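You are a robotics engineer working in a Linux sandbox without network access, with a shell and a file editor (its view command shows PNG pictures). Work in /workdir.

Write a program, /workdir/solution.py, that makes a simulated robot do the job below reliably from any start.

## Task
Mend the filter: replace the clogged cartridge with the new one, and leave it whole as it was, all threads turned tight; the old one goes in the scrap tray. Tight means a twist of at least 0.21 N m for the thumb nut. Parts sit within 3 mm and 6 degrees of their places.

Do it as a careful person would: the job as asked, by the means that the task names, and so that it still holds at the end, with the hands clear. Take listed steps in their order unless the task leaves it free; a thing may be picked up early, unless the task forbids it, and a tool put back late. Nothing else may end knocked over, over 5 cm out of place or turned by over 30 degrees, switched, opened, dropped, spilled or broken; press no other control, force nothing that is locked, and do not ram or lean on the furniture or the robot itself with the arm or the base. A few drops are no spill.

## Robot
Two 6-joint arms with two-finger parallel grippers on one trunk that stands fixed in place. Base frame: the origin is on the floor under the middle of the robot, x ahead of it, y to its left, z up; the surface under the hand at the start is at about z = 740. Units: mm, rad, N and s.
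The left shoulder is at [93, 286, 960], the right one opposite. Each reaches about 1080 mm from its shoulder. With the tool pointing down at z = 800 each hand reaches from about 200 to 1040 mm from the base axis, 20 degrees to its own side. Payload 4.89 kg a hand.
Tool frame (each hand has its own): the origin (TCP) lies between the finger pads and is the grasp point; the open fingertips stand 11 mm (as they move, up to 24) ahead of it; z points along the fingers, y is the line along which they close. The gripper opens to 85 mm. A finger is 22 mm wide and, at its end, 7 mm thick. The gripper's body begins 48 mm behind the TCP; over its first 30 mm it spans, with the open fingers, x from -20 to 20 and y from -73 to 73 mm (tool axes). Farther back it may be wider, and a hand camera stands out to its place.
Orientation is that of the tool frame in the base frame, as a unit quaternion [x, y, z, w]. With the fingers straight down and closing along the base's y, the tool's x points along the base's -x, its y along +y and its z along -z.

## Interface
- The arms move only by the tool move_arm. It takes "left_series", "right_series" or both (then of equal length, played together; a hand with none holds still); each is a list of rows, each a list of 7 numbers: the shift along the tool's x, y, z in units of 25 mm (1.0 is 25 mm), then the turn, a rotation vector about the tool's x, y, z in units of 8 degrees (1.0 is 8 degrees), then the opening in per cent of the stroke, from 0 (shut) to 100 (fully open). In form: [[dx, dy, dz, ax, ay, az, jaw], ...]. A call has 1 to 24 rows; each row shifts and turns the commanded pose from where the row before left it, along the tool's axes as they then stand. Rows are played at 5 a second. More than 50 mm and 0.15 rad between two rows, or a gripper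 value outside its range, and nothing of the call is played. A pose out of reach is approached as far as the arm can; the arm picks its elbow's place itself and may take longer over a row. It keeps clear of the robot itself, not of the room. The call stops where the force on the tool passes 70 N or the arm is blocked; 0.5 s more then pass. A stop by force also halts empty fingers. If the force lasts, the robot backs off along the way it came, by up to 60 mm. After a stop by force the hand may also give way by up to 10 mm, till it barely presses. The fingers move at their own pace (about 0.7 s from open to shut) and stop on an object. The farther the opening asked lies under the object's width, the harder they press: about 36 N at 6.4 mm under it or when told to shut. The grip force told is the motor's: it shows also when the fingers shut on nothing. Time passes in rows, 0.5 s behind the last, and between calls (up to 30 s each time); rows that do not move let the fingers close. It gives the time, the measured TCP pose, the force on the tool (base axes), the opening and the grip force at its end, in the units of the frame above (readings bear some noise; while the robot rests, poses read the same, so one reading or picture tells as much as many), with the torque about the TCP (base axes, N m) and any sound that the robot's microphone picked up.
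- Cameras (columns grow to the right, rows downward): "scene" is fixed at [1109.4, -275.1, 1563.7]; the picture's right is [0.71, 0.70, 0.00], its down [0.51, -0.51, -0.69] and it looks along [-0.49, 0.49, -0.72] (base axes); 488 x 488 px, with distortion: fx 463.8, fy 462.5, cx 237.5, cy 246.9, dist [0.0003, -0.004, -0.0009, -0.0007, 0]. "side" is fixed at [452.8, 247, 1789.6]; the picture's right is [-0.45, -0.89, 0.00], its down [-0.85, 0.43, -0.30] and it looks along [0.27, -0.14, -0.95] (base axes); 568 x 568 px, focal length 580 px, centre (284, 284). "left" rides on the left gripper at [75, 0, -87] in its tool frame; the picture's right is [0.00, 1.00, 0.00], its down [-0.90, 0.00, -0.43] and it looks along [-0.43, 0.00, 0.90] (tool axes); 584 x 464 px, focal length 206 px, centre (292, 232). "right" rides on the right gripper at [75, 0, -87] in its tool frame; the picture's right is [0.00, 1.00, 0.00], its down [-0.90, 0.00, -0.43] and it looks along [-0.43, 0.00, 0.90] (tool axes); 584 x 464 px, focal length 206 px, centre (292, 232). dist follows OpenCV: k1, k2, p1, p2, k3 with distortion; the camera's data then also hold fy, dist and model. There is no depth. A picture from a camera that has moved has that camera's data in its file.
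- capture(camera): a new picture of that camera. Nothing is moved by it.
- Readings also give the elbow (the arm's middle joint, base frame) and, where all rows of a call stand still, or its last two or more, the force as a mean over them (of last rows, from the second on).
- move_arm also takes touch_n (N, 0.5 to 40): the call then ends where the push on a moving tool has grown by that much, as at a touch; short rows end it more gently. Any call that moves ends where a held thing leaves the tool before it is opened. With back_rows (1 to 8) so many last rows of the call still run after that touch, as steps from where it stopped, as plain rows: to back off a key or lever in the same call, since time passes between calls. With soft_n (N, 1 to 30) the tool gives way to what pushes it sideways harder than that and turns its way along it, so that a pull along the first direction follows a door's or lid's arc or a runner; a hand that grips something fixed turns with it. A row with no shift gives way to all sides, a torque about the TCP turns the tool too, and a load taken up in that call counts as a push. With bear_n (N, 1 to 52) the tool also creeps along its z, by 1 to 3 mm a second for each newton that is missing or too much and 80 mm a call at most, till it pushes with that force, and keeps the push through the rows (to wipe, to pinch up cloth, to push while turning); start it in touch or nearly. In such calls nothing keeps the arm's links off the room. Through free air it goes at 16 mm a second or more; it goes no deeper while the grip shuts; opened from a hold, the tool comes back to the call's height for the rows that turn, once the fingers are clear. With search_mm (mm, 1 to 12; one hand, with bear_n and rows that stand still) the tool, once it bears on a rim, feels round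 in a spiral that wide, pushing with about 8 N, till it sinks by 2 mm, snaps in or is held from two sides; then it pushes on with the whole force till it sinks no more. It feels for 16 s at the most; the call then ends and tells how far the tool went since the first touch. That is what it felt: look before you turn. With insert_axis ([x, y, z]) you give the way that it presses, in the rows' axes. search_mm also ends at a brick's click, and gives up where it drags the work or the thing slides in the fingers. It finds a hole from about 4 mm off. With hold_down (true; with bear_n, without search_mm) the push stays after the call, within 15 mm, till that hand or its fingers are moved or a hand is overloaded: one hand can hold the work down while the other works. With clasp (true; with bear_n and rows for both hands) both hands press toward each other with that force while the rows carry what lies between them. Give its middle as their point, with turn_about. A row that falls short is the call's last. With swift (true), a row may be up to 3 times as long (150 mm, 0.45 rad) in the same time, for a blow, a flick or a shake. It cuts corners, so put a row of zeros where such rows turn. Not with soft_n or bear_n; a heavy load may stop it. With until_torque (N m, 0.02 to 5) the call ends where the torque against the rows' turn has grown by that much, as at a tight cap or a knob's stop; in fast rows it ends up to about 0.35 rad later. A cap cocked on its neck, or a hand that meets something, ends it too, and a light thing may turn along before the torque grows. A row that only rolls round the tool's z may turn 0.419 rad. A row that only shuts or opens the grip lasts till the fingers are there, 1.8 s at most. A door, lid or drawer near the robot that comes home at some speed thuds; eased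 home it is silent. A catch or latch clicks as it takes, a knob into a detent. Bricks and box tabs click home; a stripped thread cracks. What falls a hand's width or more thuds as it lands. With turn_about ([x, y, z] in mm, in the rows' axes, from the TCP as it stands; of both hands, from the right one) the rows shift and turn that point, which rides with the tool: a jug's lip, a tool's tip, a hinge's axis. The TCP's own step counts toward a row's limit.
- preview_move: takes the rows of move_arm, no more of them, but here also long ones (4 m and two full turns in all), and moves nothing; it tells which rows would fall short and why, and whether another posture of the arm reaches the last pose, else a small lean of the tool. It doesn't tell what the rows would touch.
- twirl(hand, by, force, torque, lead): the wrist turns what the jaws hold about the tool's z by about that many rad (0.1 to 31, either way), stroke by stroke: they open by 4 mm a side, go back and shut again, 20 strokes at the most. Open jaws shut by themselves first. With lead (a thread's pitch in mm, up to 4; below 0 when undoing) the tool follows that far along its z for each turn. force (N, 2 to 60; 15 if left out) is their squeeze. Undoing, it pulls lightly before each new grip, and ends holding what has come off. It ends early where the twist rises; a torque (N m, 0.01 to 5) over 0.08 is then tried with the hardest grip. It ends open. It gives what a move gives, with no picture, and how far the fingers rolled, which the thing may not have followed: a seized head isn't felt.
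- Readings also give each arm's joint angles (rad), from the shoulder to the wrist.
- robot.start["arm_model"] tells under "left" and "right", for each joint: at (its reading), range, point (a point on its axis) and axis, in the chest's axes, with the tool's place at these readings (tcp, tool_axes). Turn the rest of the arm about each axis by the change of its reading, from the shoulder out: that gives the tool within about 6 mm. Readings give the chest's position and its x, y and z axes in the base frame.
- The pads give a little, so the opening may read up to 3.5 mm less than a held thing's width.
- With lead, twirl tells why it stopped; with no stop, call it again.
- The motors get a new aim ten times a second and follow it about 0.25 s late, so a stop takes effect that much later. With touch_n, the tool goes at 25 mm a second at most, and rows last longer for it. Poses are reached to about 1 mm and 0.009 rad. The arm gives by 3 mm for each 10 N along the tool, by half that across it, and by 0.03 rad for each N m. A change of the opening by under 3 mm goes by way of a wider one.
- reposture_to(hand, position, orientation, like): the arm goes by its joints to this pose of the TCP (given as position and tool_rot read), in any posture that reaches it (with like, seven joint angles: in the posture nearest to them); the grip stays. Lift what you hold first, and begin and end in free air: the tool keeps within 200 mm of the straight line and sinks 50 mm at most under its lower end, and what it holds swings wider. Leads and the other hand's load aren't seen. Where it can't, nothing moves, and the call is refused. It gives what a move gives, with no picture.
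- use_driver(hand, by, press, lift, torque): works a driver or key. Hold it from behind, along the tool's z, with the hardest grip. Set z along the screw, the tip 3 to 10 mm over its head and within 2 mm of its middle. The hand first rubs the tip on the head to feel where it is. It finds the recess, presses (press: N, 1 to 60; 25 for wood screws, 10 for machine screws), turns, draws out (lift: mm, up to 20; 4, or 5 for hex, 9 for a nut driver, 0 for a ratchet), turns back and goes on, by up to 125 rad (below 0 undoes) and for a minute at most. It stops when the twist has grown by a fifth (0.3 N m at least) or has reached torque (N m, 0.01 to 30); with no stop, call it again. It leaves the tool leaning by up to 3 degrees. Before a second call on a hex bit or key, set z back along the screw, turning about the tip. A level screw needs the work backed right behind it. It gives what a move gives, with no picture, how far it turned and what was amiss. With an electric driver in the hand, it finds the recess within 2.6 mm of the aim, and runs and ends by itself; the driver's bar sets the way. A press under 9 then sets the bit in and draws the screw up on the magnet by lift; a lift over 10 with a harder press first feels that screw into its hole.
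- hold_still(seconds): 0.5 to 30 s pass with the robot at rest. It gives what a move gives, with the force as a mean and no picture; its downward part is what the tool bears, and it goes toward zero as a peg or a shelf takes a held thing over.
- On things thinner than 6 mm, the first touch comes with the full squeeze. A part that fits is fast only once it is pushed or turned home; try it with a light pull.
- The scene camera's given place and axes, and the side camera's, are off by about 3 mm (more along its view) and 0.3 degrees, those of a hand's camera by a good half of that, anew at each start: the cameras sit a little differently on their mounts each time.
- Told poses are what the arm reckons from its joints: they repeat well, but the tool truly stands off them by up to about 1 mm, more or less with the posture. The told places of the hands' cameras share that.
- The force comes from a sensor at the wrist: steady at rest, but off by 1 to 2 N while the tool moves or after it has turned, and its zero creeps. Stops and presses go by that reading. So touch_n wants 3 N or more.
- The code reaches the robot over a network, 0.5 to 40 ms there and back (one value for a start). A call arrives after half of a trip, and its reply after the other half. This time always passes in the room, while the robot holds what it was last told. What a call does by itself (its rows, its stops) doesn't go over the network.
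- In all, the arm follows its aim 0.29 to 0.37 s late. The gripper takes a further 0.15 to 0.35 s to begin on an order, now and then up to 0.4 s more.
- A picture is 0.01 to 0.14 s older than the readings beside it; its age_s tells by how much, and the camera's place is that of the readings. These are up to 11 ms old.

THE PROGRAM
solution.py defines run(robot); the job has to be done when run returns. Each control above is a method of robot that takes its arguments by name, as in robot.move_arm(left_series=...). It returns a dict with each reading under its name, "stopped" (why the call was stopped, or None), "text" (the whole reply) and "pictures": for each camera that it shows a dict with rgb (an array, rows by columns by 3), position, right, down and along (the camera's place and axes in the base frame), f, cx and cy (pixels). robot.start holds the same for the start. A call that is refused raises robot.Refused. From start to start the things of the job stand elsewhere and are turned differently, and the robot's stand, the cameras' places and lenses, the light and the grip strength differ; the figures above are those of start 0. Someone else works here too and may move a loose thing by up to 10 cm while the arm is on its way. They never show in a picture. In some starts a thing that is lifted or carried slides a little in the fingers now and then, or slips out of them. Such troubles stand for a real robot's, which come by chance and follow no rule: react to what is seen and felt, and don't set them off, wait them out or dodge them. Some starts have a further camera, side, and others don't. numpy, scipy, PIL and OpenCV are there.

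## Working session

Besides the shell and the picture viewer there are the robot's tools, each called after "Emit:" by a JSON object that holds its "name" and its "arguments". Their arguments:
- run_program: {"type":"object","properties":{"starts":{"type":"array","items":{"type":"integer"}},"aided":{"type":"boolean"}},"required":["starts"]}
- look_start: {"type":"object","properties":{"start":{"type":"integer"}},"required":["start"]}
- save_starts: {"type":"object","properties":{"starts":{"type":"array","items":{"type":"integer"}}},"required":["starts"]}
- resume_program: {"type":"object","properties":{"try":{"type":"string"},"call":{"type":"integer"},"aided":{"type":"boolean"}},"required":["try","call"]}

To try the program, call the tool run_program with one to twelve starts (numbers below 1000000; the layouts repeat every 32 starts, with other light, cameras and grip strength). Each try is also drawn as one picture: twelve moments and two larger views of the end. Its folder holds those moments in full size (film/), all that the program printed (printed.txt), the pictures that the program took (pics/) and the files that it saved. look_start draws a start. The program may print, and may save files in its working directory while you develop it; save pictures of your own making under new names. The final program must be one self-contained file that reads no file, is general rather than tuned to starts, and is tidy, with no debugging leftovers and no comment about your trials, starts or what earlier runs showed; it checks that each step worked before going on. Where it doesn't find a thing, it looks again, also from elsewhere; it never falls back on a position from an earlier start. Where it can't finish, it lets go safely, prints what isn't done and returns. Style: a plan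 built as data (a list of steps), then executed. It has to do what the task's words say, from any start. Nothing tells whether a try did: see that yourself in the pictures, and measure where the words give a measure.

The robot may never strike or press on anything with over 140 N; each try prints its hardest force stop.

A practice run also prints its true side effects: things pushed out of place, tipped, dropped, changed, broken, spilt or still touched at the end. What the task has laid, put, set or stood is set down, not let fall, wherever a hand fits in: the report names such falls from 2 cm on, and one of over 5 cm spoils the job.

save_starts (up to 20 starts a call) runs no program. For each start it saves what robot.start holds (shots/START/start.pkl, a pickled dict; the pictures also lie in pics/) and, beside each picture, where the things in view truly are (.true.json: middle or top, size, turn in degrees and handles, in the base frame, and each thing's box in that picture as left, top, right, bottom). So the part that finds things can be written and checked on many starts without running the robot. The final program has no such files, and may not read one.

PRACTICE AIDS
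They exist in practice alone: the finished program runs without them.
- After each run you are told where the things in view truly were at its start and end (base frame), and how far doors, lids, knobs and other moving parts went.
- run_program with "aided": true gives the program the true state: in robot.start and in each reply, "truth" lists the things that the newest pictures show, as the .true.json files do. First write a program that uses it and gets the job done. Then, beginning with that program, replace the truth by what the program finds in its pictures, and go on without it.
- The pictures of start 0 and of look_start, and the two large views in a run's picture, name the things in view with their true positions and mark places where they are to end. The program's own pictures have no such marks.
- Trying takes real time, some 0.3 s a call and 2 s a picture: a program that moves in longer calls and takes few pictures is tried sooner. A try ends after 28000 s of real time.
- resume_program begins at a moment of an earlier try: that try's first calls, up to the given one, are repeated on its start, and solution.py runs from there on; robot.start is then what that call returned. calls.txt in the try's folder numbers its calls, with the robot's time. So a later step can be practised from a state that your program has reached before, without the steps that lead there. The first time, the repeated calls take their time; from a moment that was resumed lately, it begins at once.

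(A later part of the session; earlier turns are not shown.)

View /tmp/a.png

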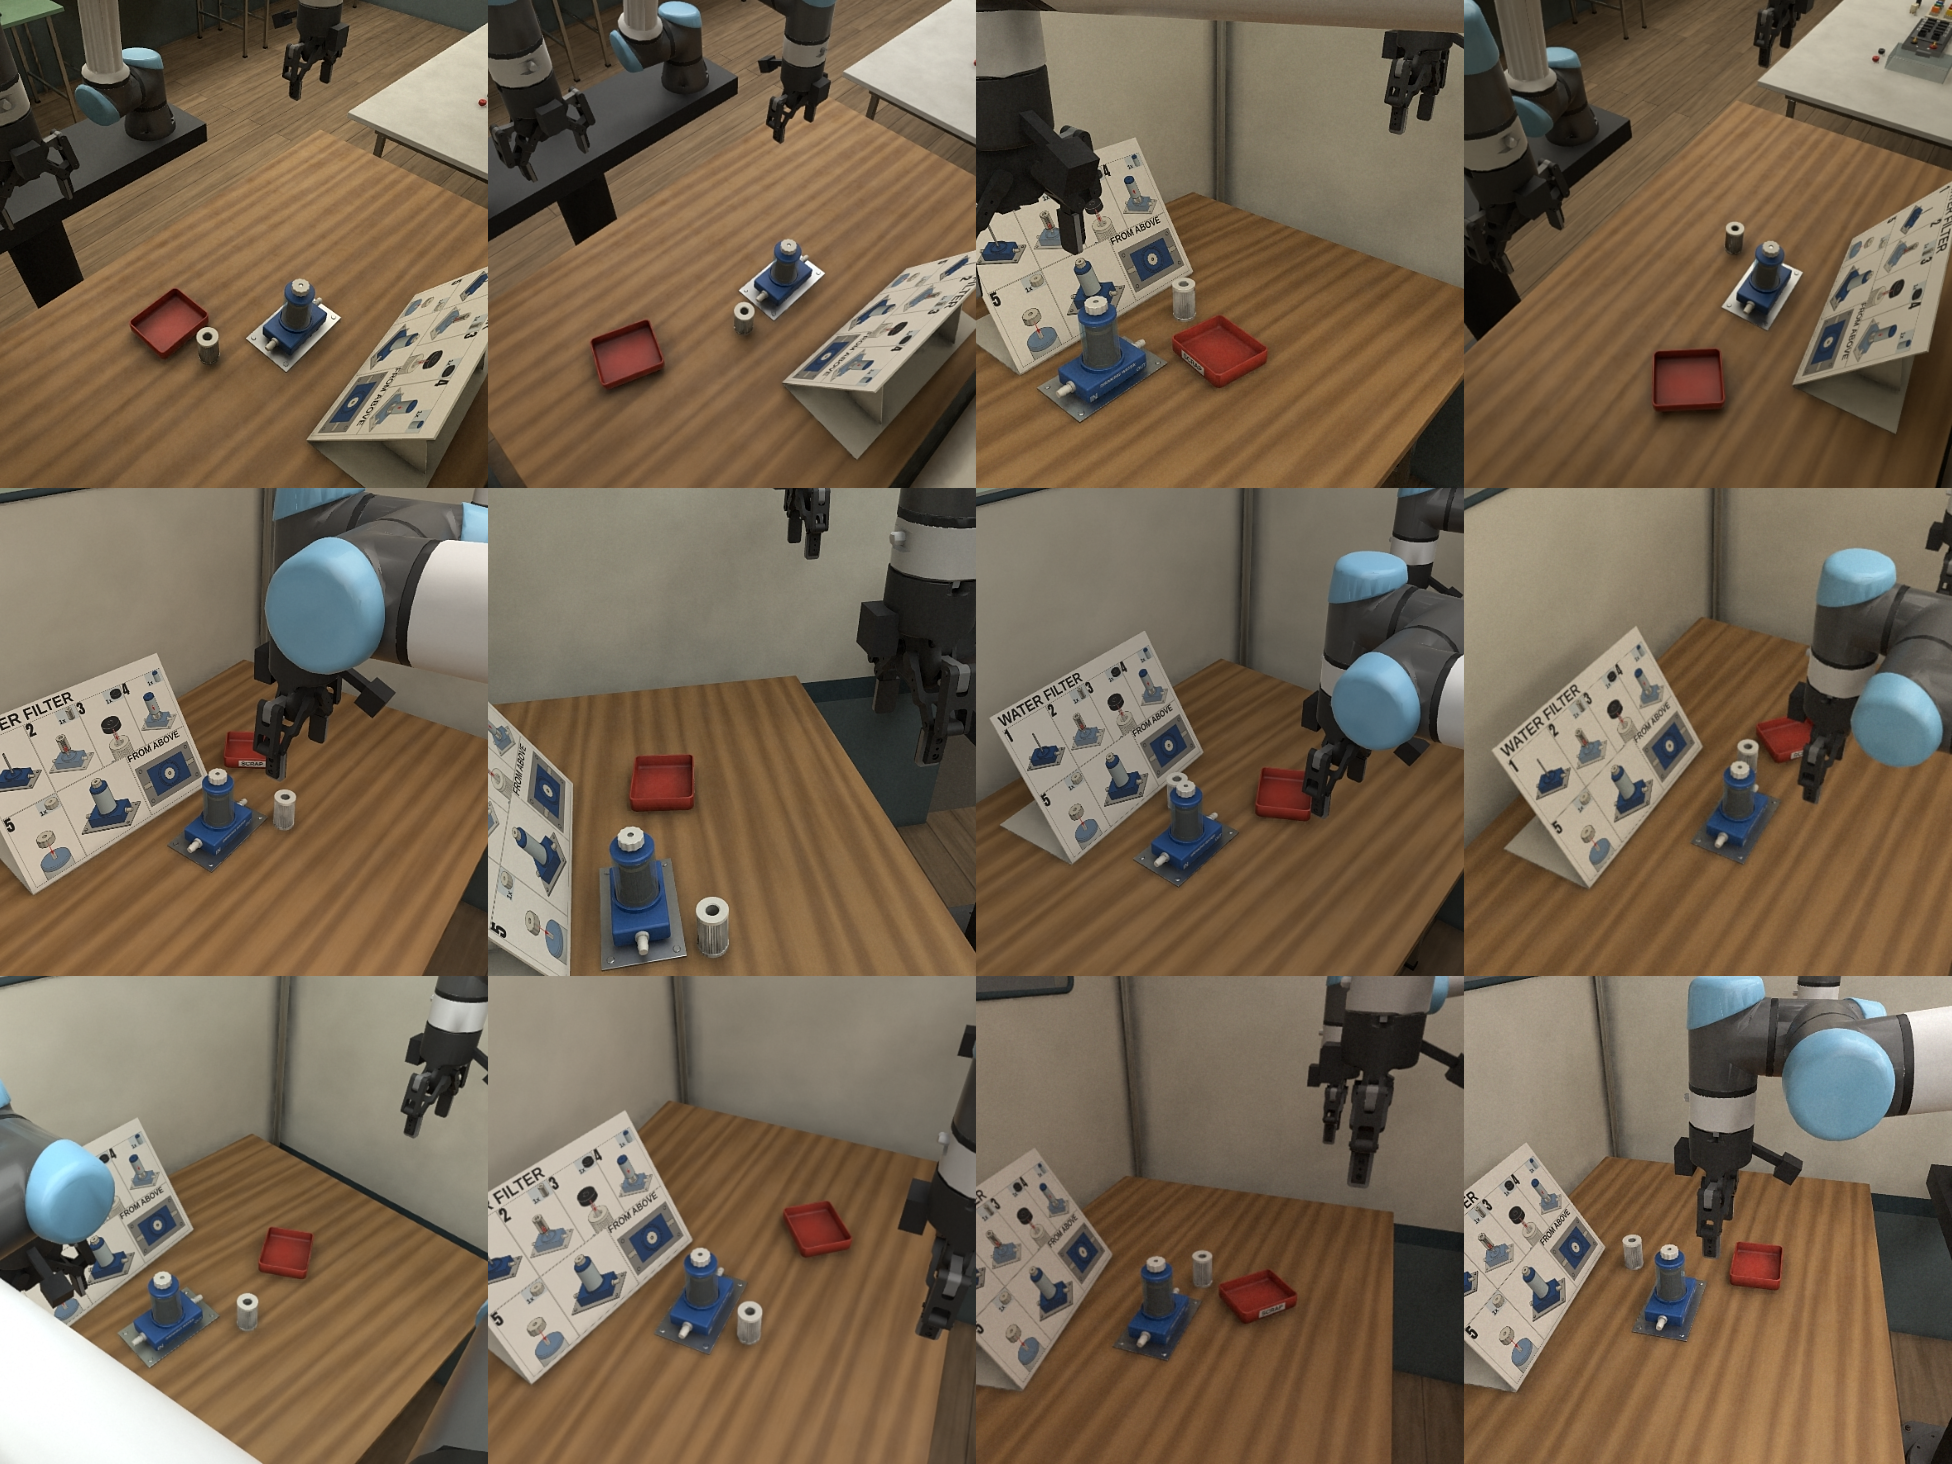

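```bash
mkdir -p /workdir/dev; cd /workdir; cat > dev/lib0.py <<'EOF'
import numpy as np, os, sys, pickle
from scipy.spatial.transform import Rotation as Rot
np.set_printoptions(precision=2, suppress=True, linewidth=160)
DOWN = np.diag([-1.0, 1.0, -1.0])
def orient(yaw=0.0, lean=0.0):
    return Rot.from_euler('z', yaw).as_matrix() @ Rot.from_euler('y', -lean).as_matrix() @ DOWN
class Arm:
    def __init__(s, robot, side):
        s.r, s.side = robot, side
        s.take(robot.start); s.jaw = 100.0 if s.width > 84 else 0.0
    def take(s, rep):
        s.rep = rep
        s.p = np.array(rep[s.side + '_position'], float)
        s.R = Rot.from_quat(rep[s.side + '_tool_rot']).as_matrix()
        s.width = rep[s.side + '_width']; s.F = np.array(rep[s.side + '_ft_force']); s.T = np.array(rep[s.side + '_wrist_torque'])
        return rep
    def rows(s, p, R, step=40, jaw=None):
        if jaw is not None: s.jaw = jaw
        R = s.R if R is None else R
        d = np.asarray(p, float) - s.p
        rv = Rot.from_matrix(s.R.T @ R).as_rotvec()
        n = int(max(1, np.ceil(np.linalg.norm(d) / step), np.ceil(np.linalg.norm(rv) / 0.14)))
        out = []; Rc = s.R
        for i in range(n):
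            out.append([*(Rc.T @ d / n / 25), *(np.degrees(rv / n) / 8), s.jaw])
            Rc = Rc @ Rot.from_rotvec(rv / n).as_matrix()
        return [[float(v) for v in r] for r in out]
    def call(s, rows, **kw):
        rep = s.take(s.r.move_arm(**{s.side + '_series': rows}, **kw))
        return rep
    def go(s, p, R=None, step=40, jaw=None, tag='', **kw):
        rows = s.rows(p, R, step, jaw)
        for i in range(0, len(rows), 24):
            rep = s.call(rows[i:i+24], **kw)
            if rep['stopped']: break
        s.show(f'go {tag} {np.asarray(p)}')
        return rep
    def grip(s, jaw, n=1):
        s.jaw = jaw
        rep = s.call([[0,0,0,0,0,0,jaw]] * n); s.show(f'grip {jaw}'); return rep
    def show(s, tag):
        r = s.rep
        print(f"[{r['time']:.1f}] {tag} -> p={s.p} rv={np.degrees(Rot.from_matrix(s.R@DOWN.T).as_rotvec())} F={s.F} T={s.T*1000} w={s.width} g={r[s.side+'_grip_force']} stop={r['stopped']}")
def truth(rep):
    t = rep.get('truth')
    if isinstance(t, dict): t = t.get('things', t)
    return {x['name']: x for x in t}
EOF
cat dev/lib0.py > solution.py; cat >> solution.py <<'EOF'
def run(robot):
    print(os.getcwd(), sys.argv, os.path.exists('/workdir/dev/lib0.py'), [m for m in dir(robot) if m[0]!='_'])
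    T = truth(robot.start); print(T)
    a = Arm(robot, 'left')
    c = np.array(T['thumb nut']['centre'])
    R = orient(0)
    rep = a.go(c + [0,0,100], R); print(rep.keys(), list(rep['pictures'])); print(rep['text'])
    rep = robot.capture(camera='left'); print(rep.keys(), rep['text'])
    a.go(c + [0,0,40], R); robot.capture(camera='left')
    a.go(c + [0,0,3], R, jaw=60); robot.capture(camera='left')
    rep = a.take(robot.twirl(hand='left', by=-12, lead=-1.25)); print(rep['text']); a.show('twirl')
    robot.capture(camera='left')
EOF
```

```text
(no output)
```

Emit:
{"name": "run_program", "arguments": {"starts": [0], "aided": true}}

```text
start 0: the program ran to its end; ended at 46 s after 8 calls; force stops 0; side effects: none; picture: runs/003_start0/film.png
truly, at the start (base frame, mm): new cartridge middle [730.0, 32.0, 775.0], turned 153.0 degrees; filter bowl middle [810.0, 200.0, 820.0], turned -90.0 degrees; thumb nut middle [810.0, 200.0, 876.0], turned -90.0 degrees; clogged cartridge middle [810.0, 200.0, 809.0], turned -90.0 degrees; scrap top [621.0, 23.0, 744.0], turned -89.0 degrees; scrap tray middle [621.0, 23.0, 755.0], turned -89.0 degrees
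truly, at the end (base frame, mm): new cartridge middle [730.0, 32.0, 775.0], turned 153.0 degrees; filter bowl middle [810.0, 200.0, 820.0], turned -90.0 degrees; thumb nut middle [810.0, 200.0, 876.0], turned -90.0 degrees; clogged cartridge middle [810.0, 200.0, 809.0], turned -90.0 degrees; scrap top [621.0, 23.0, 744.0], turned -89.0 degrees; leaflet middle [1056.0, 250.0, 873.0], turned -86.0 degrees; scrap tray middle [621.0, 23.0, 755.0], turned -89.0 degrees
_torque', 'left_width', 'left_grip_force', 'left_joint angles', 'left_elbow', 'right_position', 'right_tool_rot', 'right_ft_force', 'right_wrist_torque', 'right_width', 'right_grip_force', 'right_joint angles', 'right_elbow', "left joints allow a turn about the tool's z of", 'chest position', 'chest axes', 'truth', 'pictures']) []
time: 2.5
left_position: [809.3, 200.0, 975.8]
left_tool_rot: [0.0, 1.0, 0.001, -0.001]
left_ft_force: [-0.2, -0.2, 0.3]
left_wrist_torque: [0.02, -0.04, 0.01]
left_width: 85.2
left_grip_force: 0.0
left_joint angles: [0.113, 0.728, 0.0, 0.997, 1.721, 1.573, 0.113]
left_elbow: [340.0, 381.0, 1278.1]
right_position: [548.7, -114.0, 1118.0]
right_tool_rot: [0.001, 1.0, -0.001, 0.0]
right_ft_force: [0.1, 0.2, -0.6]
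right_wrist_torque: [-0.03, 0.01, -0.02]
right_width: 85.2
right_grip_force: 0.0
right_joint angles: [0.326, 0.164, 0.0, 1.456, 1.62, 1.573, 0.326]
right_elbow: [123.9, -390.8, 1379.1]
left joints allow a turn about the tool's z of: [3.142, -2.793]
chest position: [-0.1, 0.0, 960.1]
chest axes: [[1.0, -0.0001, 0.0], [0.0001, 1.0, 0.0001], [0.0, -0.0001, 1.0]]
dict_keys(['stopped', 'text', 'taken', 'truth', 'pictures']) taken
[3.6] go  [810. 200. 916.] -> p=[810.4 200.3 916.6] rv=[0. 0. 0.] F=[0.2 0.  0.4] T=[10. 20.  0.] w=85.2 g=0.1 stop=None
[5.1] go  [810. 200. 879.] -> p=[809.7 199.9 879.2] rv=[ 0.   -0.23  0.  ] F=[ 0.3 -0.6  0.7] T=[ 550.   80. -100.] w=56.9 g=28.4 stop=None
time: 45.8
left_position: [810.2, 199.9, 881.5]
left_tool_rot: [0.171, 0.985, 0.004, 0.005]
left_ft_force: [-0.8, -0.1, 0.1]
left_mean force: [-1.02, -0.14, 0.06]
left_wrist_torque: [0.01, -0.14, 0.0]
left_width: 70.8
left_grip_force: 0.1
left_joint angles: [0.115, 0.787, 0.0, 1.141, 1.939, 1.578, -0.229]
left_elbow: [358.0, 377.9, 1259.8]
right_position: [548.8, -113.9, 1118.0]
right_tool_rot: [0.001, 1.0, -0.001, 0.0]
right_ft_force: [0.4, -0.1, -0.2]
right_mean force: [0.35, -0.06, -0.26]
right_wrist_torque: [0.04, 0.06, -0.01]
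right_width: 85.2
right_grip_force: 0.1
right_joint angles: [0.325, 0.164, 0.0, 1.456, 1.62, 1.571, 0.326]
right_elbow: [123.9, -390.8, 1379.1]
chest position: [-0.1, 0.1, 960.1]
chest axes: [[1.0, 0.0, 0.0], [0.0, 1.0, 0.0], [0.0, 0.0, 1.0]]
fingers rolled: -2.758
strokes: 5
stopped: it turns too hard, or the strokes slip, at about 1.43 N m
[45.8] twirl -> p=[810.2 199.9 881.5] rv=[  0.46  -0.58 -19.7 ] F=[-0.8 -0.1  0.1] T=[  10. -140.    0.] w=70.8 g=0.1 stop=it turns too hard, or the strokes slip, at about 1.43 N m
```

```bash
cd /workdir; ls -R runs/003_start0; head -c 1500 runs/003_start0/printed.txt; cat runs/003_start0/calls.txt; python3 -c "
from PIL import Image
import glob
fs=sorted(glob.glob('runs/003_start0/pics/*left.png')); print(fs)
W=Image.new('RGB',(1168,928))
for i,f in enumerate(fs[-4:]): W.paste(Image.open(f),((i%2)*584,(i//2)*464))
W.save('/tmp/a.png')"
```

```text
runs/003_start0:
calls.txt
film
film.png
pics
printed.txt
solution.py

runs/003_start0/film:
00_0s.png
01_0s.png
02_5s.png
03_5s.png
04_5s.png
05_5s.png
06_46s.png
07_46s.png
08_46s.png
09_46s.png
10_46s.png
11_46s.png

runs/003_start0/pics:
000_left.json
000_left.png
000_right.json
000_right.png
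000_scene.json
000_scene.png
000_side.json
000_side.png
002_left.json
002_left.png
004_left.json
004_left.png
007_left.json
007_left.png
010_left.json
010_left.png
{'new cartridge': {'name': 'new cartridge', 'centre': [730.0, 32.0, 775.0], 'size': [41.0, 41.0, 70.0], 'yaw': 153.0, 'tilt': 0, 'foot_top_z': [740.0, 810.0]}, 'filter bowl': {'name': 'filter bowl', 'centre': [810.0, 200.0, 820.0], 'size': [57.0, 57.0, 93.0], 'yaw': -90.0, 'tilt': 0, 'foot_top_z': [774.0, 867.0]}, 'thumb nut': {'name': 'thumb nut', 'centre': [810.0, 200.0, 876.0], 'size': [33.0, 33.0, 18.0], 'yaw': -90.0, 'tilt': 0, 'foot_top_z': [867.0, 885.0]}, 'clogged cartridge': {'name': 'clogged cartridge', 'centre': [810.0, 200.0, 809.0], 'size': [41.0, 41.0, 70.0], 'yaw': -90.0, 'tilt': 0, 'foot_top_z': [774.0, 844.0]}, 'scrap': {'name': 'scrap', 'top': [621.0, 23.0, 744.0], 'size': [124.0, 104.0], 'yaw': -89.0}, 'scrap tray': {'name': 'scrap tray', 'centre': [621.0, 23.0, 755.0], 'size': [130.0, 110.0, 30.0], 'yaw': -89.0, 'tilt': 0, 'foot_top_z': [740.0, 770.0]}}
[2.5] go  [810. 200. 976.] -> p=[809.3 200.  975.8] rv=[0.11 0.11 0.  ] F=[-0.2 -0.2  0.3] T=[ 20. -40.  10.] w=85.2 g=0.0 stop=None
dict_keys(['stopped', 'text', 'time', 'left_position', 'left_tool_rot', 'left_ft_force', 'left_wrist_torque', 'left_width', 'left_grip_force', 'left_joint angles', 'left_elbow', 'right_position', 'right_tool_rot', 'right_ft_force', 'right_wrist_torque', 'right_width', 'right_grip_force', 'right_joint angles', 'right_elbow', "left joints allow a turn about the tool's z of", 'chest position', 'chest 1 2.5 s move_arm
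2 2.5 s capture
3 3.6 s move_arm
4 3.6 s capture
5 5.1 s move_arm
6 5.2 s capture
7 45.8 s twirl
8 45.8 s capture
['runs/003_start0/pics/000_left.png', 'runs/003_start0/pics/002_left.png', 'runs/003_start0/pics/004_left.png', 'runs/003_start0/pics/007_left.png', 'runs/003_start0/pics/010_left.png']
```

View /tmp/a.png

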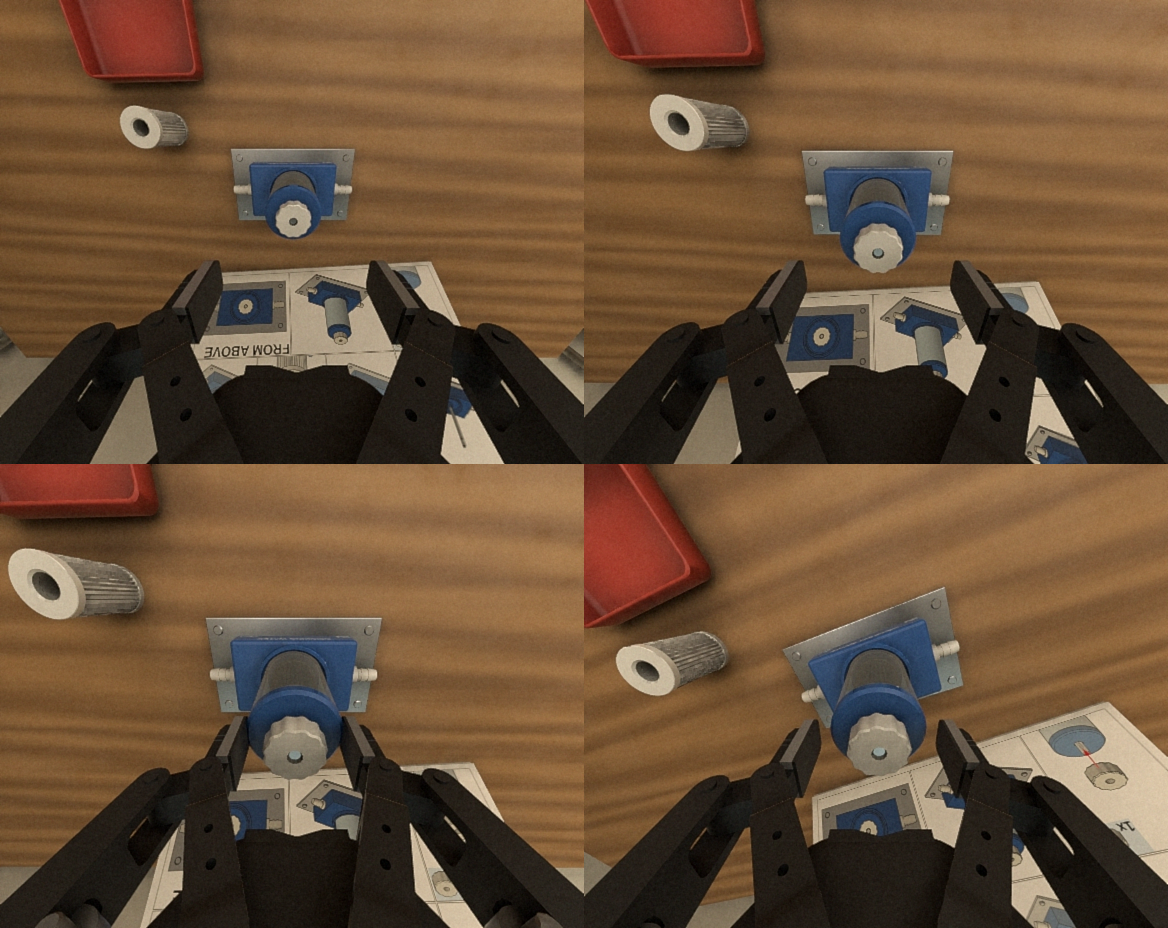

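```bash
cd /workdir; cat dev/lib0.py > solution.py; cat >> solution.py <<'EOF'
def tail(rep):
    print('   ', [l for l in rep['text'].split('\n') if not l.startswith(('left_','right_','chest','time','left joints'))])
def tr(rep):
    print('    truth', {k:(v.get('centre'),v.get('tilt'),v['yaw']) for k,v in truth(rep).items() if k not in('scrap','leaflet')})
def run(robot):
    T = truth(robot.start)
    a = Arm(robot, 'left')
    c = np.array(T['thumb nut']['centre'])
    R = orient(0)
    a.go([c[0],c[1],940], R, jaw=55)
    a.go([c[0],c[1],892], R, touch_n=5); robot.capture(camera='left')
    for k in range(4):
        rep = a.take(robot.twirl(hand='left', by=-31, lead=-1.25)); tail(rep); a.show('twirl')
        tr(robot.capture(camera='left'))
        if rep['stopped']: break
EOF
```

```text
(no output)
```

Emit:
{"name": "run_program", "arguments": {"starts": [0], "aided": true}}

```text
start 0: the program ran to its end; ended at 205 s after 9 calls; force stops 0; side effects: wf nut is still touched; picture: runs/004_start0/film.png
truly, at the start (base frame, mm): new cartridge middle [730.0, 32.0, 775.0], turned 153.0 degrees; filter bowl middle [810.0, 200.0, 820.0], turned -90.0 degrees; thumb nut middle [810.0, 200.0, 876.0], turned -90.0 degrees; clogged cartridge middle [810.0, 200.0, 809.0], turned -90.0 degrees; scrap top [621.0, 23.0, 744.0], turned -89.0 degrees; scrap tray middle [621.0, 23.0, 755.0], turned -89.0 degrees
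truly, at the end (base frame, mm): new cartridge middle [730.0, 32.0, 775.0], turned 153.0 degrees; press plate middle [810.0, 200.0, 850.0], turned -90.0 degrees; filter bowl middle [810.0, 200.0, 821.0], turned -90.0 degrees; thumb nut middle [810.0, 200.0, 889.0], turned 49.0 degrees; clogged cartridge middle [810.0, 200.0, 809.0], turned -90.0 degrees; scrap top [621.0, 23.0, 744.0], turned -89.0 degrees; leaflet middle [1056.0, 250.0, 873.0], turned -86.0 degrees; scrap tray middle [621.0, 23.0, 755.0], turned -89.0 degrees
[2.5] go  [810. 200. 940.] -> p=[809.5 200.  940.3] rv=[0.11 0.11 0.  ] F=[ 0.  -0.1  0.3] T=[  0. -10.   0.] w=47.2 g=0.0 stop=None
[5.1] go  [810. 200. 892.] -> p=[810.1 200.5 891.9] rv=[0. 0. 0.] F=[0.9 0.  0.1] T=[ 10. 130.   0.] w=47.2 g=0.1 stop=None
    ['fingers rolled: -15.01', 'strokes: 6']
[75.5] twirl -> p=[809.9 200.  895.8] rv=[  0.74  -0.74 139.5 ] F=[ 7.8 -0.9  1.1] T=[ 240. 1090.   20.] w=48.8 g=0.0 stop=None
    truth {'new cartridge': ([730.0, 32.0, 775.0], 0, 153.0), 'filter bowl': ([810.0, 200.0, 821.0], 0, -90.0), 'thumb nut': ([810.0, 200.0, 879.0], 0, 49.0), 'clogged cartridge': ([810.0, 200.0, 809.0], 0, -90.0), 'scrap tray': ([621.0, 23.0, 755.0], 0, -89.0)}
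    ['fingers rolled: -12.566', 'strokes: 5']
[141.4] twirl -> p=[810.3 200.  899.5] rv=[  1.04   0.6  139.86] F=[ 7.7 -1.1  1. ] T=[ 260. 1070.  -10.] w=48.8 g=0.1 stop=None
    truth {'new cartridge': ([730.0, 32.0, 775.0], 0, 153.0), 'filter bowl': ([810.0, 200.0, 821.0], 0, -90.0), 'thumb nut': ([810.0, 200.0, 881.0], 0, 50.0), 'clogged cartridge': ([810.0, 200.0, 809.0], 0, -90.0), 'scrap tray': ([621.0, 23.0, 755.0], 0, -89.0)}
    ['fingers rolled: -12.566', 'strokes: 5', 'stopped: it has come off its thread and is still held']
[204.7] twirl -> p=[810.5 199.8 906.9] rv=[  1.19   0.74 139.5 ] F=[ 7.1 -1.1  1.3] T=[280. 990. -20.] w=32.9 g=35.7 stop=it has come off its thread and is still held
    truth {'new cartridge': ([730.0, 32.0, 775.0], 0, 153.0), 'filter bowl': ([810.0, 200.0, 821.0], 0, -90.0), 'thumb nut': ([810.0, 200.0, 889.0], 2, 49.0), 'clogged cartridge': ([810.0, 200.0, 809.0], 0, -90.0), 'scrap tray': ([621.0, 23.0, 755.0], 0, -89.0)}
```

```bash
cd /workdir; cat runs/004_start0/calls.txt; python3 -c "
from PIL import Image
import glob
fs=sorted(glob.glob('runs/004_start0/pics/*left.png')); print(fs)
W=Image.new('RGB',(1168,464))
W.paste(Image.open(fs[-1]),(0,0))
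f=sorted(glob.glob('runs/004_start0/film/*'))[-1]; im=Image.open(f); print(im.size)
W.paste(im.resize((int(464*im.width/im.height),464)),(584,0))
W.save('/tmp/a.png')"
```

```text
1 2.5 s move_arm
2 5.1 s move_arm
3 5.1 s capture
4 75.5 s twirl
5 75.5 s capture
6 141.4 s twirl
7 141.4 s capture
8 204.7 s twirl
9 204.7 s capture
['runs/004_start0/pics/000_left.png', 'runs/004_start0/pics/004_left.png', 'runs/004_start0/pics/007_left.png', 'runs/004_start0/pics/010_left.png', 'runs/004_start0/pics/013_left.png']
(640, 400)
```

View /tmp/a.png

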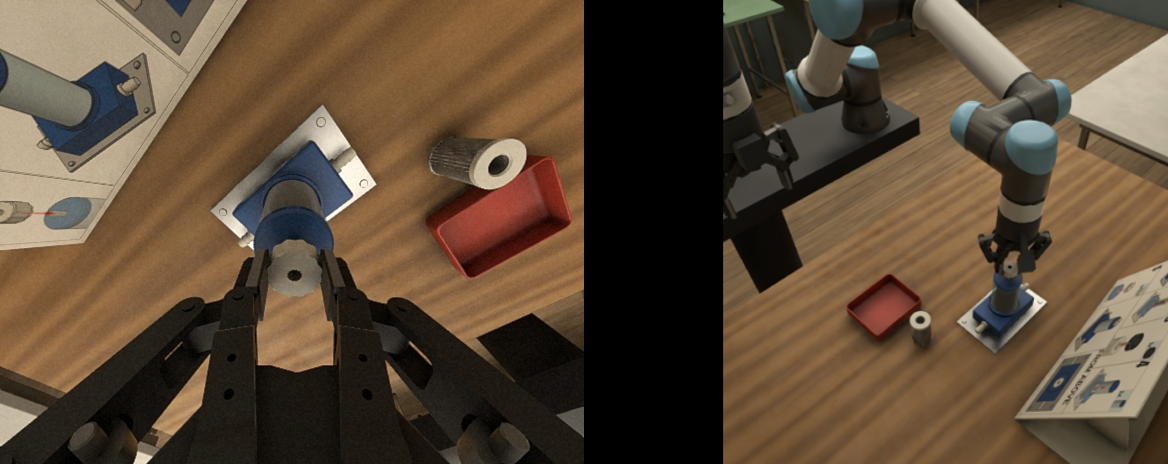

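```bash
cd /workdir; cat >> dev/lib0.py <<'EOF'
def tail(rep):
    print('   ', [l for l in rep['text'].split('\n') if not l.startswith(('left_','right_','chest','time','left joints','right joints'))])
def tr(rep):
    print('    truth', {k[:9]:(v.get('centre'),v.get('tilt'),v['yaw']) for k,v in truth(rep).items() if k not in('scrap','leaflet','scrap tray')})
EOF
cat dev/lib0.py > solution.py; cat >> solution.py <<'EOF'
def run(robot):
    rep = robot.hold_still(seconds=1)
    robot.start.update(rep)
    a = Arm(robot, 'left'); a.jaw = 0
    c = np.array([810,200.])
    R = orient(0)
    a.go([*c, 940]); a.go([*c, 940], R); tr(robot.capture(camera='left'))
    a.go([700, 380, 900], R); a.go([700, 380, 780], R); a.go([700, 380, 760], R, touch_n=3, step=4); a.grip(60); tr(robot.capture(camera='left'))
    a.go([700, 380, 930], R, jaw=100); a.go([*c, 930], R); tr(robot.capture(camera='left'))
    a.go([*c, 865], R); a.grip(0); tr(robot.capture(camera='left'))
    a.go([*c, 990], R, step=10); tr(robot.capture(camera='left'))
    a.go([810, 400, 990], R); a.go([810, 400, 850], R); a.go([810, 400, 820], R, touch_n=3, step=4); a.grip(100); tr(robot.capture(camera='left'))
    a.go([810, 400, 930], R); a.go([*c, 930], R); tr(robot.capture(camera='left'))
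    a.go([c[0]-10,c[1], 880], R); tr(robot.capture(camera='left'))
    a.go([c[0]-60,c[1], 870], orient(0,0.6)); tr(robot.capture(camera='left'))
EOF
```

```text
(no output)
```

Emit:
{"name": "resume_program", "arguments": {"try": "004_start0", "call": 8, "aided": true}}

```text
start 0: the program ran to its end; ended at 241 s after 29 calls; force stops 0; side effects: none; picture: runs/005_start0/film.png
truly, at the start (base frame, mm): new cartridge middle [730.0, 32.0, 775.0], turned 153.0 degrees; filter bowl middle [810.0, 200.0, 820.0], turned -90.0 degrees; thumb nut middle [810.0, 200.0, 876.0], turned -90.0 degrees; clogged cartridge middle [810.0, 200.0, 809.0], turned -90.0 degrees; scrap top [621.0, 23.0, 744.0], turned -89.0 degrees; scrap tray middle [621.0, 23.0, 755.0], turned -89.0 degrees
truly, at the end (base frame, mm): new cartridge middle [730.0, 32.0, 775.0], turned 153.0 degrees; press plate middle [810.0, 200.0, 850.0], turned -90.0 degrees; filter bowl middle [809.0, 400.0, 787.0], turned -90.0 degrees; thumb nut middle [700.0, 380.0, 749.0], turned -90.0 degrees; clogged cartridge middle [810.0, 200.0, 809.0], turned -90.0 degrees; scrap top [621.0, 23.0, 744.0], turned -89.0 degrees; scrap tray middle [621.0, 23.0, 755.0], turned -89.0 degrees; leaflet middle [1056.0, 250.0, 873.0], turned -86.0 degrees
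3] F=[-0.1 -0.1 -1.3] T=[ 10. -20. -20.] w=56.9 g=36.0 stop=None
    truth {'new cartr': ([730.0, 32.0, 775.0], 0, 153.0), 'press pla': ([810.0, 200.0, 850.0], 0, -90.0), 'filter bo': ([808.0, 200.0, 945.0], 0, -90.0), 'thumb nut': ([700.0, 380.0, 749.0], 0, -90.0), 'clogged c': ([810.0, 200.0, 809.0], 0, -90.0)}
[229.7] go  [810 400 990] -> p=[809.8 400.6 989.4] rv=[ 0.   -0.11 -0.23] F=[ 0.1 -0.1 -1. ] T=[20.  0. 10.] w=56.9 g=35.4 stop=None
[231.2] go  [810 400 850] -> p=[809.8 399.8 850.8] rv=[ 0.   -0.11  0.34] F=[-0.2 -0.1 -0.7] T=[ 20. -30.   0.] w=56.9 g=35.9 stop=None
[233.2] go  [810 400 820] -> p=[810.1 399.6 831.4] rv=[ 0.   -0.11  0.34] F=[0.2 0.1 0.8] T=[30. 10.  0.] w=56.9 g=35.8 stop=stopped in row 7 (left hand): the force on the tool changed by as much as was asked; the commanded pose now lies on the row's line, as far along as the tool got
[234.4] grip 100 -> p=[810.1 399.5 831.4] rv=[ 0.   -0.11  0.34] F=[ 0.  -0.2  0.2] T=[ 40. -10. -10.] w=85.2 g=0.1 stop=None
    truth {'new cartr': ([730.0, 32.0, 775.0], 0, 153.0), 'filter bo': ([809.0, 400.0, 787.0], 0, -90.0), 'thumb nut': ([700.0, 380.0, 749.0], 0, -90.0), 'clogged c': ([810.0, 200.0, 809.0], 0, -90.0)}
[235.7] go  [810 400 930] -> p=[810.6 400.7 929.9] rv=[ 0.    0.23 -0.23] F=[-0.2 -0.1 -0.7] T=[ 10. -30. -20.] w=85.2 g=0.1 stop=None
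[237.6] go  [810. 200. 930.] -> p=[809.4 199.9 929.6] rv=[ 0.    0.11 -0.23] F=[-0.1  0.7 -0.8] T=[-110.  -10.  -10.] w=85.2 g=0.1 stop=None
    truth {'new cartr': ([730.0, 32.0, 775.0], 0, 153.0), 'press pla': ([810.0, 200.0, 850.0], 0, -90.0), 'filter bo': ([809.0, 400.0, 787.0], 0, -90.0), 'thumb nut': ([700.0, 380.0, 749.0], 0, -90.0), 'clogged c': ([810.0, 200.0, 809.0], 0, -90.0)}
[238.8] go  [800. 200. 880.] -> p=[800.2 199.7 880.2] rv=[-0.11  0.    0.34] F=[0.  0.1 0. ] T=[-20. -10. -10.] w=85.2 g=0.0 stop=None
    truth {'new cartr': ([730.0, 32.0, 775.0], 0, 153.0), 'press pla': ([810.0, 200.0, 850.0], 0, -90.0), 'filter bo': ([809.0, 400.0, 787.0], 0, -90.0), 'thumb nut': ([700.0, 380.0, 749.0], 0, -90.0), 'clogged c': ([810.0, 200.0, 809.0], 0, -90.0)}
[240.5] go  [750. 200. 870.] -> p=[749.8 200.3 869.8] rv=[  0.23 -34.55  -0.23] F=[ 0.1 -0.2  2.7] T=[ 40. 230.  40.] w=85.2 g=0.1 stop=None
    truth {'new cartr': ([730.0, 32.0, 775.0], 0, 153.0), 'press pla': ([810.0, 200.0, 850.0], 0, -90.0), 'filter bo': ([809.0, 400.0, 787.0], 0, -90.0), 'thumb nut': ([700.0, 380.0, 749.0], 0, -90.0), 'clogged c': ([810.0, 200.0, 809.0], 0, -90.0)}
```

```bash
cd /workdir; head -c 3800 runs/005_start0/printed.txt | cut -c1-260; cat runs/005_start0/calls.txt | tail -22 | tr '\n' ';'; cat > dev/mont.py <<'EOF'
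import sys
from PIL import Image
# usage: mont.py out cols scale x0 y0 x1 y1 files...
out, cols, sc = sys.argv[1], int(sys.argv[2]), float(sys.argv[3])
box = tuple(map(int, sys.argv[4:8])); fs = sys.argv[8:]
w, h = int((box[2]-box[0])*sc), int((box[3]-box[1])*sc)
W = Image.new('RGB', (w*cols, h*((len(fs)+cols-1)//cols)))
for i, f in enumerate(fs): W.paste(Image.open(f).convert('RGB').crop(box).resize((w,h), Image.LANCZOS), ((i%cols)*w, (i//cols)*h))
W.save(out)
EOF
ls runs/005_start0/pics/*left.png; python3 dev/mont.py /tmp/a.png 3 2 192 130 392 340 $(ls runs/005_start0/pics/*left.png | tail -9)
```

```text
[207.1] go  [810. 200. 940.] -> p=[809.5 199.8 939.5] rv=[  1.19   0.74 139.5 ] F=[ 7.3 -0.8  1. ] T=[ 250. 1020.  -20.] w=32.9 g=35.6 stop=None
[211.3] go  [810. 200. 940.] -> p=[809.7 200.  939.9] rv=[ 0.23 -0.11  0.11] F=[ 0.2 -0.3  0.2] T=[ 30.  20. -10.] w=32.9 g=36.2 stop=None
    truth {'new cartr': ([730.0, 32.0, 775.0], 0, 153.0), 'filter bo': ([810.0, 200.0, 821.0], 0, -90.0), 'thumb nut': ([810.0, 200.0, 922.0], 1, -90.0), 'clogged c': ([810.0, 200.0, 809.0], 0, -90.0)}
[213.2] go  [700 380 900] -> p=[701.  380.1 899.3] rv=[-0.23  0.11 -0.34] F=[ 0.4 -0.8  0.3] T=[130.  30. -10.] w=32.9 g=36.0 stop=None
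[214.5] go  [700 380 780] -> p=[699.7 379.8 780.1] rv=[-0.23 -0.23  0.11] F=[ 0.4 -0.2 -0.1] T=[ 20.  50. -10.] w=32.9 g=35.7 stop=None
[216.3] go  [700 380 760] -> p=[699.9 379.9 766.8] rv=[0.23 0.23 0.23] F=[ 0.4 -0.1  0.8] T=[ 0. 20. 10.] w=32.9 g=36.1 stop=stopped in row 6 (left hand): the force on the tool changed by as much as was asked; the commanded pose now lies on the row's line, as 
[217.6] grip 60 -> p=[699.9 379.9 766.8] rv=[0.23 0.23 0.23] F=[ 0.6 -0.1 -0.3] T=[20. 80.  0.] w=50.9 g=0.1 stop=None
    truth {'new cartr': ([730.0, 32.0, 775.0], 0, 153.0), 'filter bo': ([810.0, 200.0, 821.0], 0, -90.0), 'thumb nut': ([700.0, 380.0, 749.0], 0, -90.0), 'clogged c': ([810.0, 200.0, 809.0], 0, -90.0)}
[219.2] go  [700 380 930] -> p=[699.7 379.9 929.6] rv=[-0.11 -0.11 -0.23] F=[ 0.  -0.3 -0.4] T=[ 30. -20. -20.] w=84.8 g=0.1 stop=None
[221.1] go  [810. 200. 930.] -> p=[809.5 200.2 929.9] rv=[ 0.    0.23 -0.23] F=[-0.2  0.4 -0.7] T=[-70. -30.   0.] w=84.8 g=0.0 stop=None
    truth {'new cartr': ([730.0, 32.0, 775.0], 0, 153.0), 'filter bo': ([810.0, 200.0, 821.0], 0, -90.0), 'thumb nut': ([700.0, 380.0, 749.0], 0, -90.0), 'clogged c': ([810.0, 200.0, 809.0], 0, -90.0)}
[222.2] go  [810. 200. 865.] -> p=[810.6 200.4 865.4] rv=[-0.11  0.11  0.34] F=[-0.1 -0.1 -0.2] T=[ 10. -40. -10.] w=84.8 g=0.0 stop=None
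[224.5] grip 0 -> p=[810.7 200.6 865.5] rv=[0.   0.   0.34] F=[ 0.3  0.2 -0.2] T=[-30.  20. -10.] w=56.9 g=35.3 stop=None
    truth {'new cartr': ([730.0, 32.0, 775.0], 0, 153.0), 'filter bo': ([810.0, 201.0, 821.0], 0, -90.0), 'thumb nut': ([700.0, 380.0, 749.0], 0, -90.0), 'clogged c': ([810.0, 200.0, 809.0], 0, -90.0)}
[227.8] go  [810. 200. 990.] -> p=[808.7 199.8 989.9] rv=[ 0.   -0.11 -0.23] F=[-0.1 -0.1 -1.3] T=[ 10. -20. -20.] w=56.9 g=36.0 stop=None
    truth {'new cartr': ([730.0, 32.0, 775.0], 0, 153.0), 'press pla': ([810.0, 200.0, 850.0], 0, -90.0), 'filter bo': ([808.0, 200.0, 945.0], 0, -90.0), 'thumb nut': ([700.0, 380.0, 749.0], 0, -90.0), 'clogged c': ([810.0, 200.0, 809.0], 0, -90.0)}
[229.7] go  [810 400 990] -> p=[809.8 400.6 989.4] rv=[ 0.   -0.11 -0.23] F=[ 0.1 -0.1 -1. ] T=[20.  0. 10.] w=56.9 g=35.4 stop=None
[231.2] go  [810 400 850] -> p=[809.8 399.8 850.8] rv=[ 0.   -0.11  0.34] F=[-0.2 -0.1 -0.7] T=[ 20. -30.   0.] w=56.9 g=35.9 stop=None
[233.2] go  [810 400 820] -> p=[810.1 399.6 831.4] rv=[ 0.   -0.11  0.34] F=[0.2 0.1 0.8] T=[30. 10.  0.] w=56.9 g=35.8 stop=stopped in row 7 (left hand): the force on the tool changed by as much as was asked; the commanded pose now lies on the row's line, as 
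[234.4] grip 100 -> p=[810.1 399.5 831.4] rv=[ 0.   -0.11  0.34] F=[ 0.  -0.2  0.2] T=[ 40. -10. -10.] w=85.2 g=0.1 stop=None
    truth {'new cartr': ([730.0, 32.0, 775.0], 0, 153.0), 'filter bo': ([809.0, 400.0, 787.0], 0, -90.0), 'thumb nut': ([700.0, 380.0, 749.0], 0, -90.0), 'clogged c': ([810.0, 200.0, 809.0], 0, -90.0)}
[235.7] go  [810 400 930] -> p=[810.6 400.7 929.9] rv=[ 0.    0.23 -0.23] F=[-0.2 -0.1 -0.7] T=[ 10. -30. -20.] w=85.2 g=0.1 stop=None
[237.6] go  [810. 200. 930.] -> p=[809.4 199.9 929.6] rv=[ 0.    0.11 -0.23] F=[-0.1  0.7 -
16 217.6 s move_arm;17 217.6 s capture;18 219.2 s move_arm;19 221.1 s move_arm;20 221.1 s capture;21 222.2 s move_arm;22 224.5 s move_arm;23 224.5 s capture;24 227.8 s move_arm;25 227.8 s capture;26 229.7 s move_arm;27 231.2 s move_arm;28 233.2 s move_arm;29 234.4 s move_arm;30 234.4 s capture;31 235.7 s move_arm;32 237.6 s move_arm;33 237.6 s capture;34 238.8 s move_arm;35 238.8 s capture;36 240.5 s move_arm;37 240.5 s capture;runs/005_start0/pics/017_left.png
runs/005_start0/pics/023_left.png
runs/005_start0/pics/026_left.png
runs/005_start0/pics/029_left.png
runs/005_start0/pics/032_left.png
runs/005_start0/pics/037_left.png
runs/005_start0/pics/040_left.png
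runs/005_start0/pics/042_left.png
runs/005_start0/pics/045_left.png
```

View /tmp/a.png

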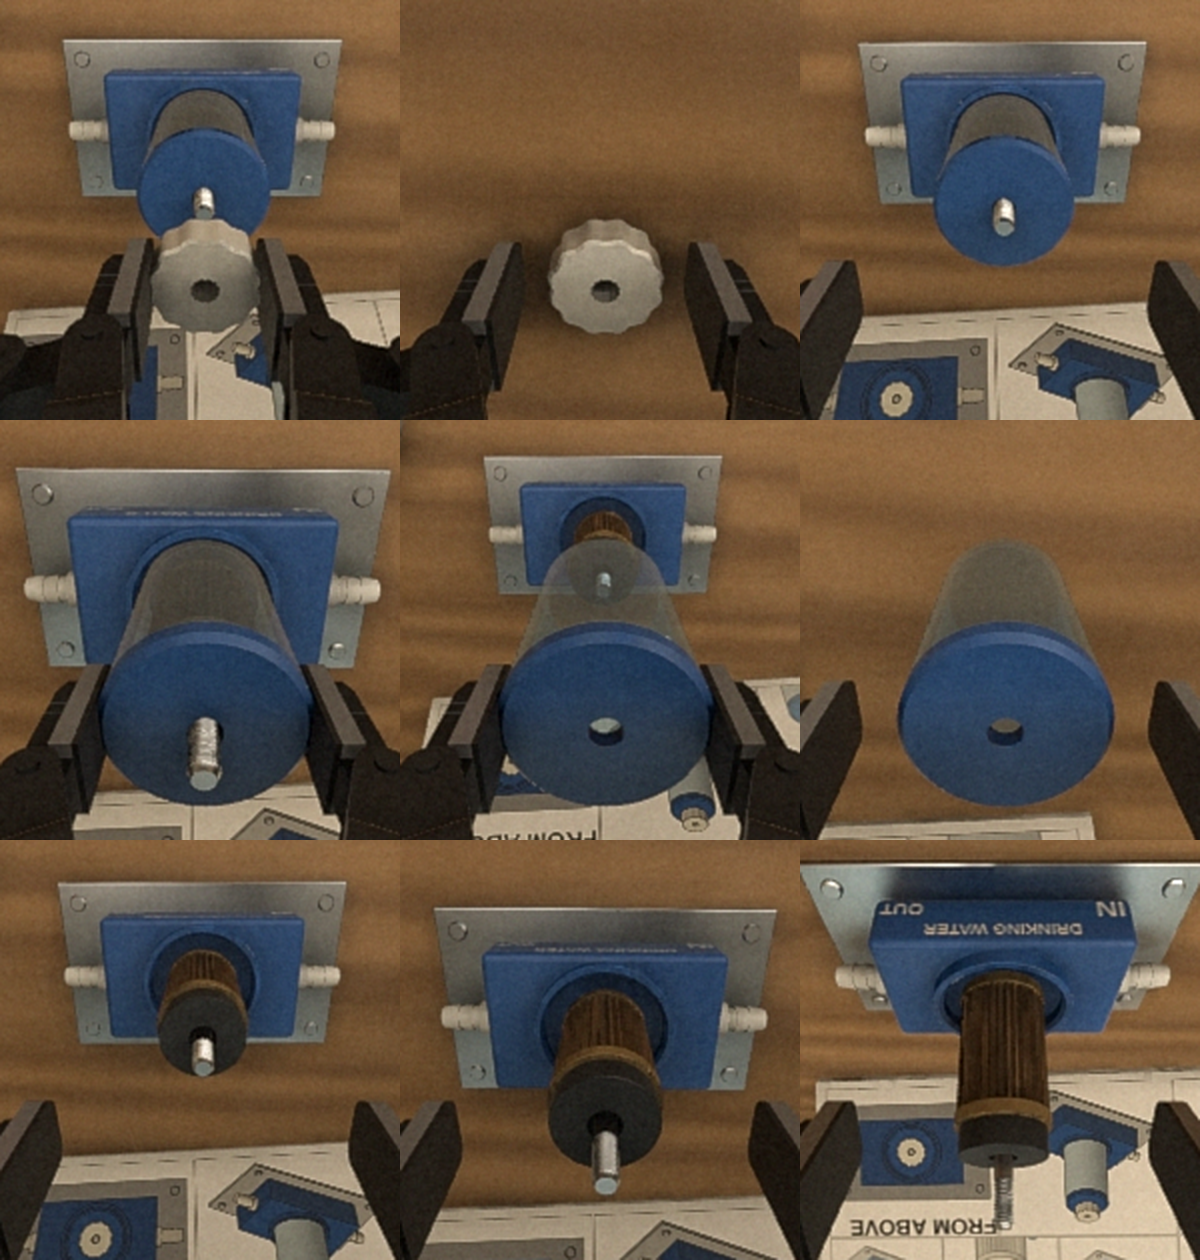

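```bash
cd /workdir; sed -i "s/stop={r\['stopped'\]}/stop={str(r['stopped'])[:70]}/" dev/lib0.py; cat dev/lib0.py > solution.py; cat >> solution.py <<'EOF'
def run(robot):
    rep = robot.hold_still(seconds=1)
    robot.start.update(rep)
    a = Arm(robot, 'left')
    c = np.array([810,200.])
    R = orient(0)
    cap = lambda: tr(robot.capture(camera='left'))
    a.go([*c, 910], R, jaw=60); a.go([*c, 870], R); a.grip(0); cap()
    a.go([*c, 930], R, step=10); cap()
    a.go([700, 280, 930], R); a.go([700, 280, 780], R); a.go([700, 280, 760], R, touch_n=3, step=4); a.grip(65); cap()
    a.go([700, 280, 930], R, jaw=70); cap(); a.go([*c, 930], R); cap()
    a.go([*c, 845], R); a.grip(0); cap()
    a.go([*c, 965], R, step=10); cap()
    a.go([621, 23, 965], R); a.go([621, 23, 830], R); a.go([621, 23, 800], R, touch_n=3, step=4); a.grip(70); cap()
    a.go([621, 23, 930], R); a.go([*c, 930], R); cap()
    a.go([c[0]-60,c[1], 870], orient(0,0.6)); cap()
    a.go([730, 32, 930], R); a.go([730,32,860],R); cap(); a.go([730,32,811],R); a.grip(0); cap()
    a.go([730, 32, 965], R); a.go([*c, 965], R); cap()
    a.go([*c, 835], R, touch_n=4, step=5); cap()
EOF
```

```text
(no output)
```

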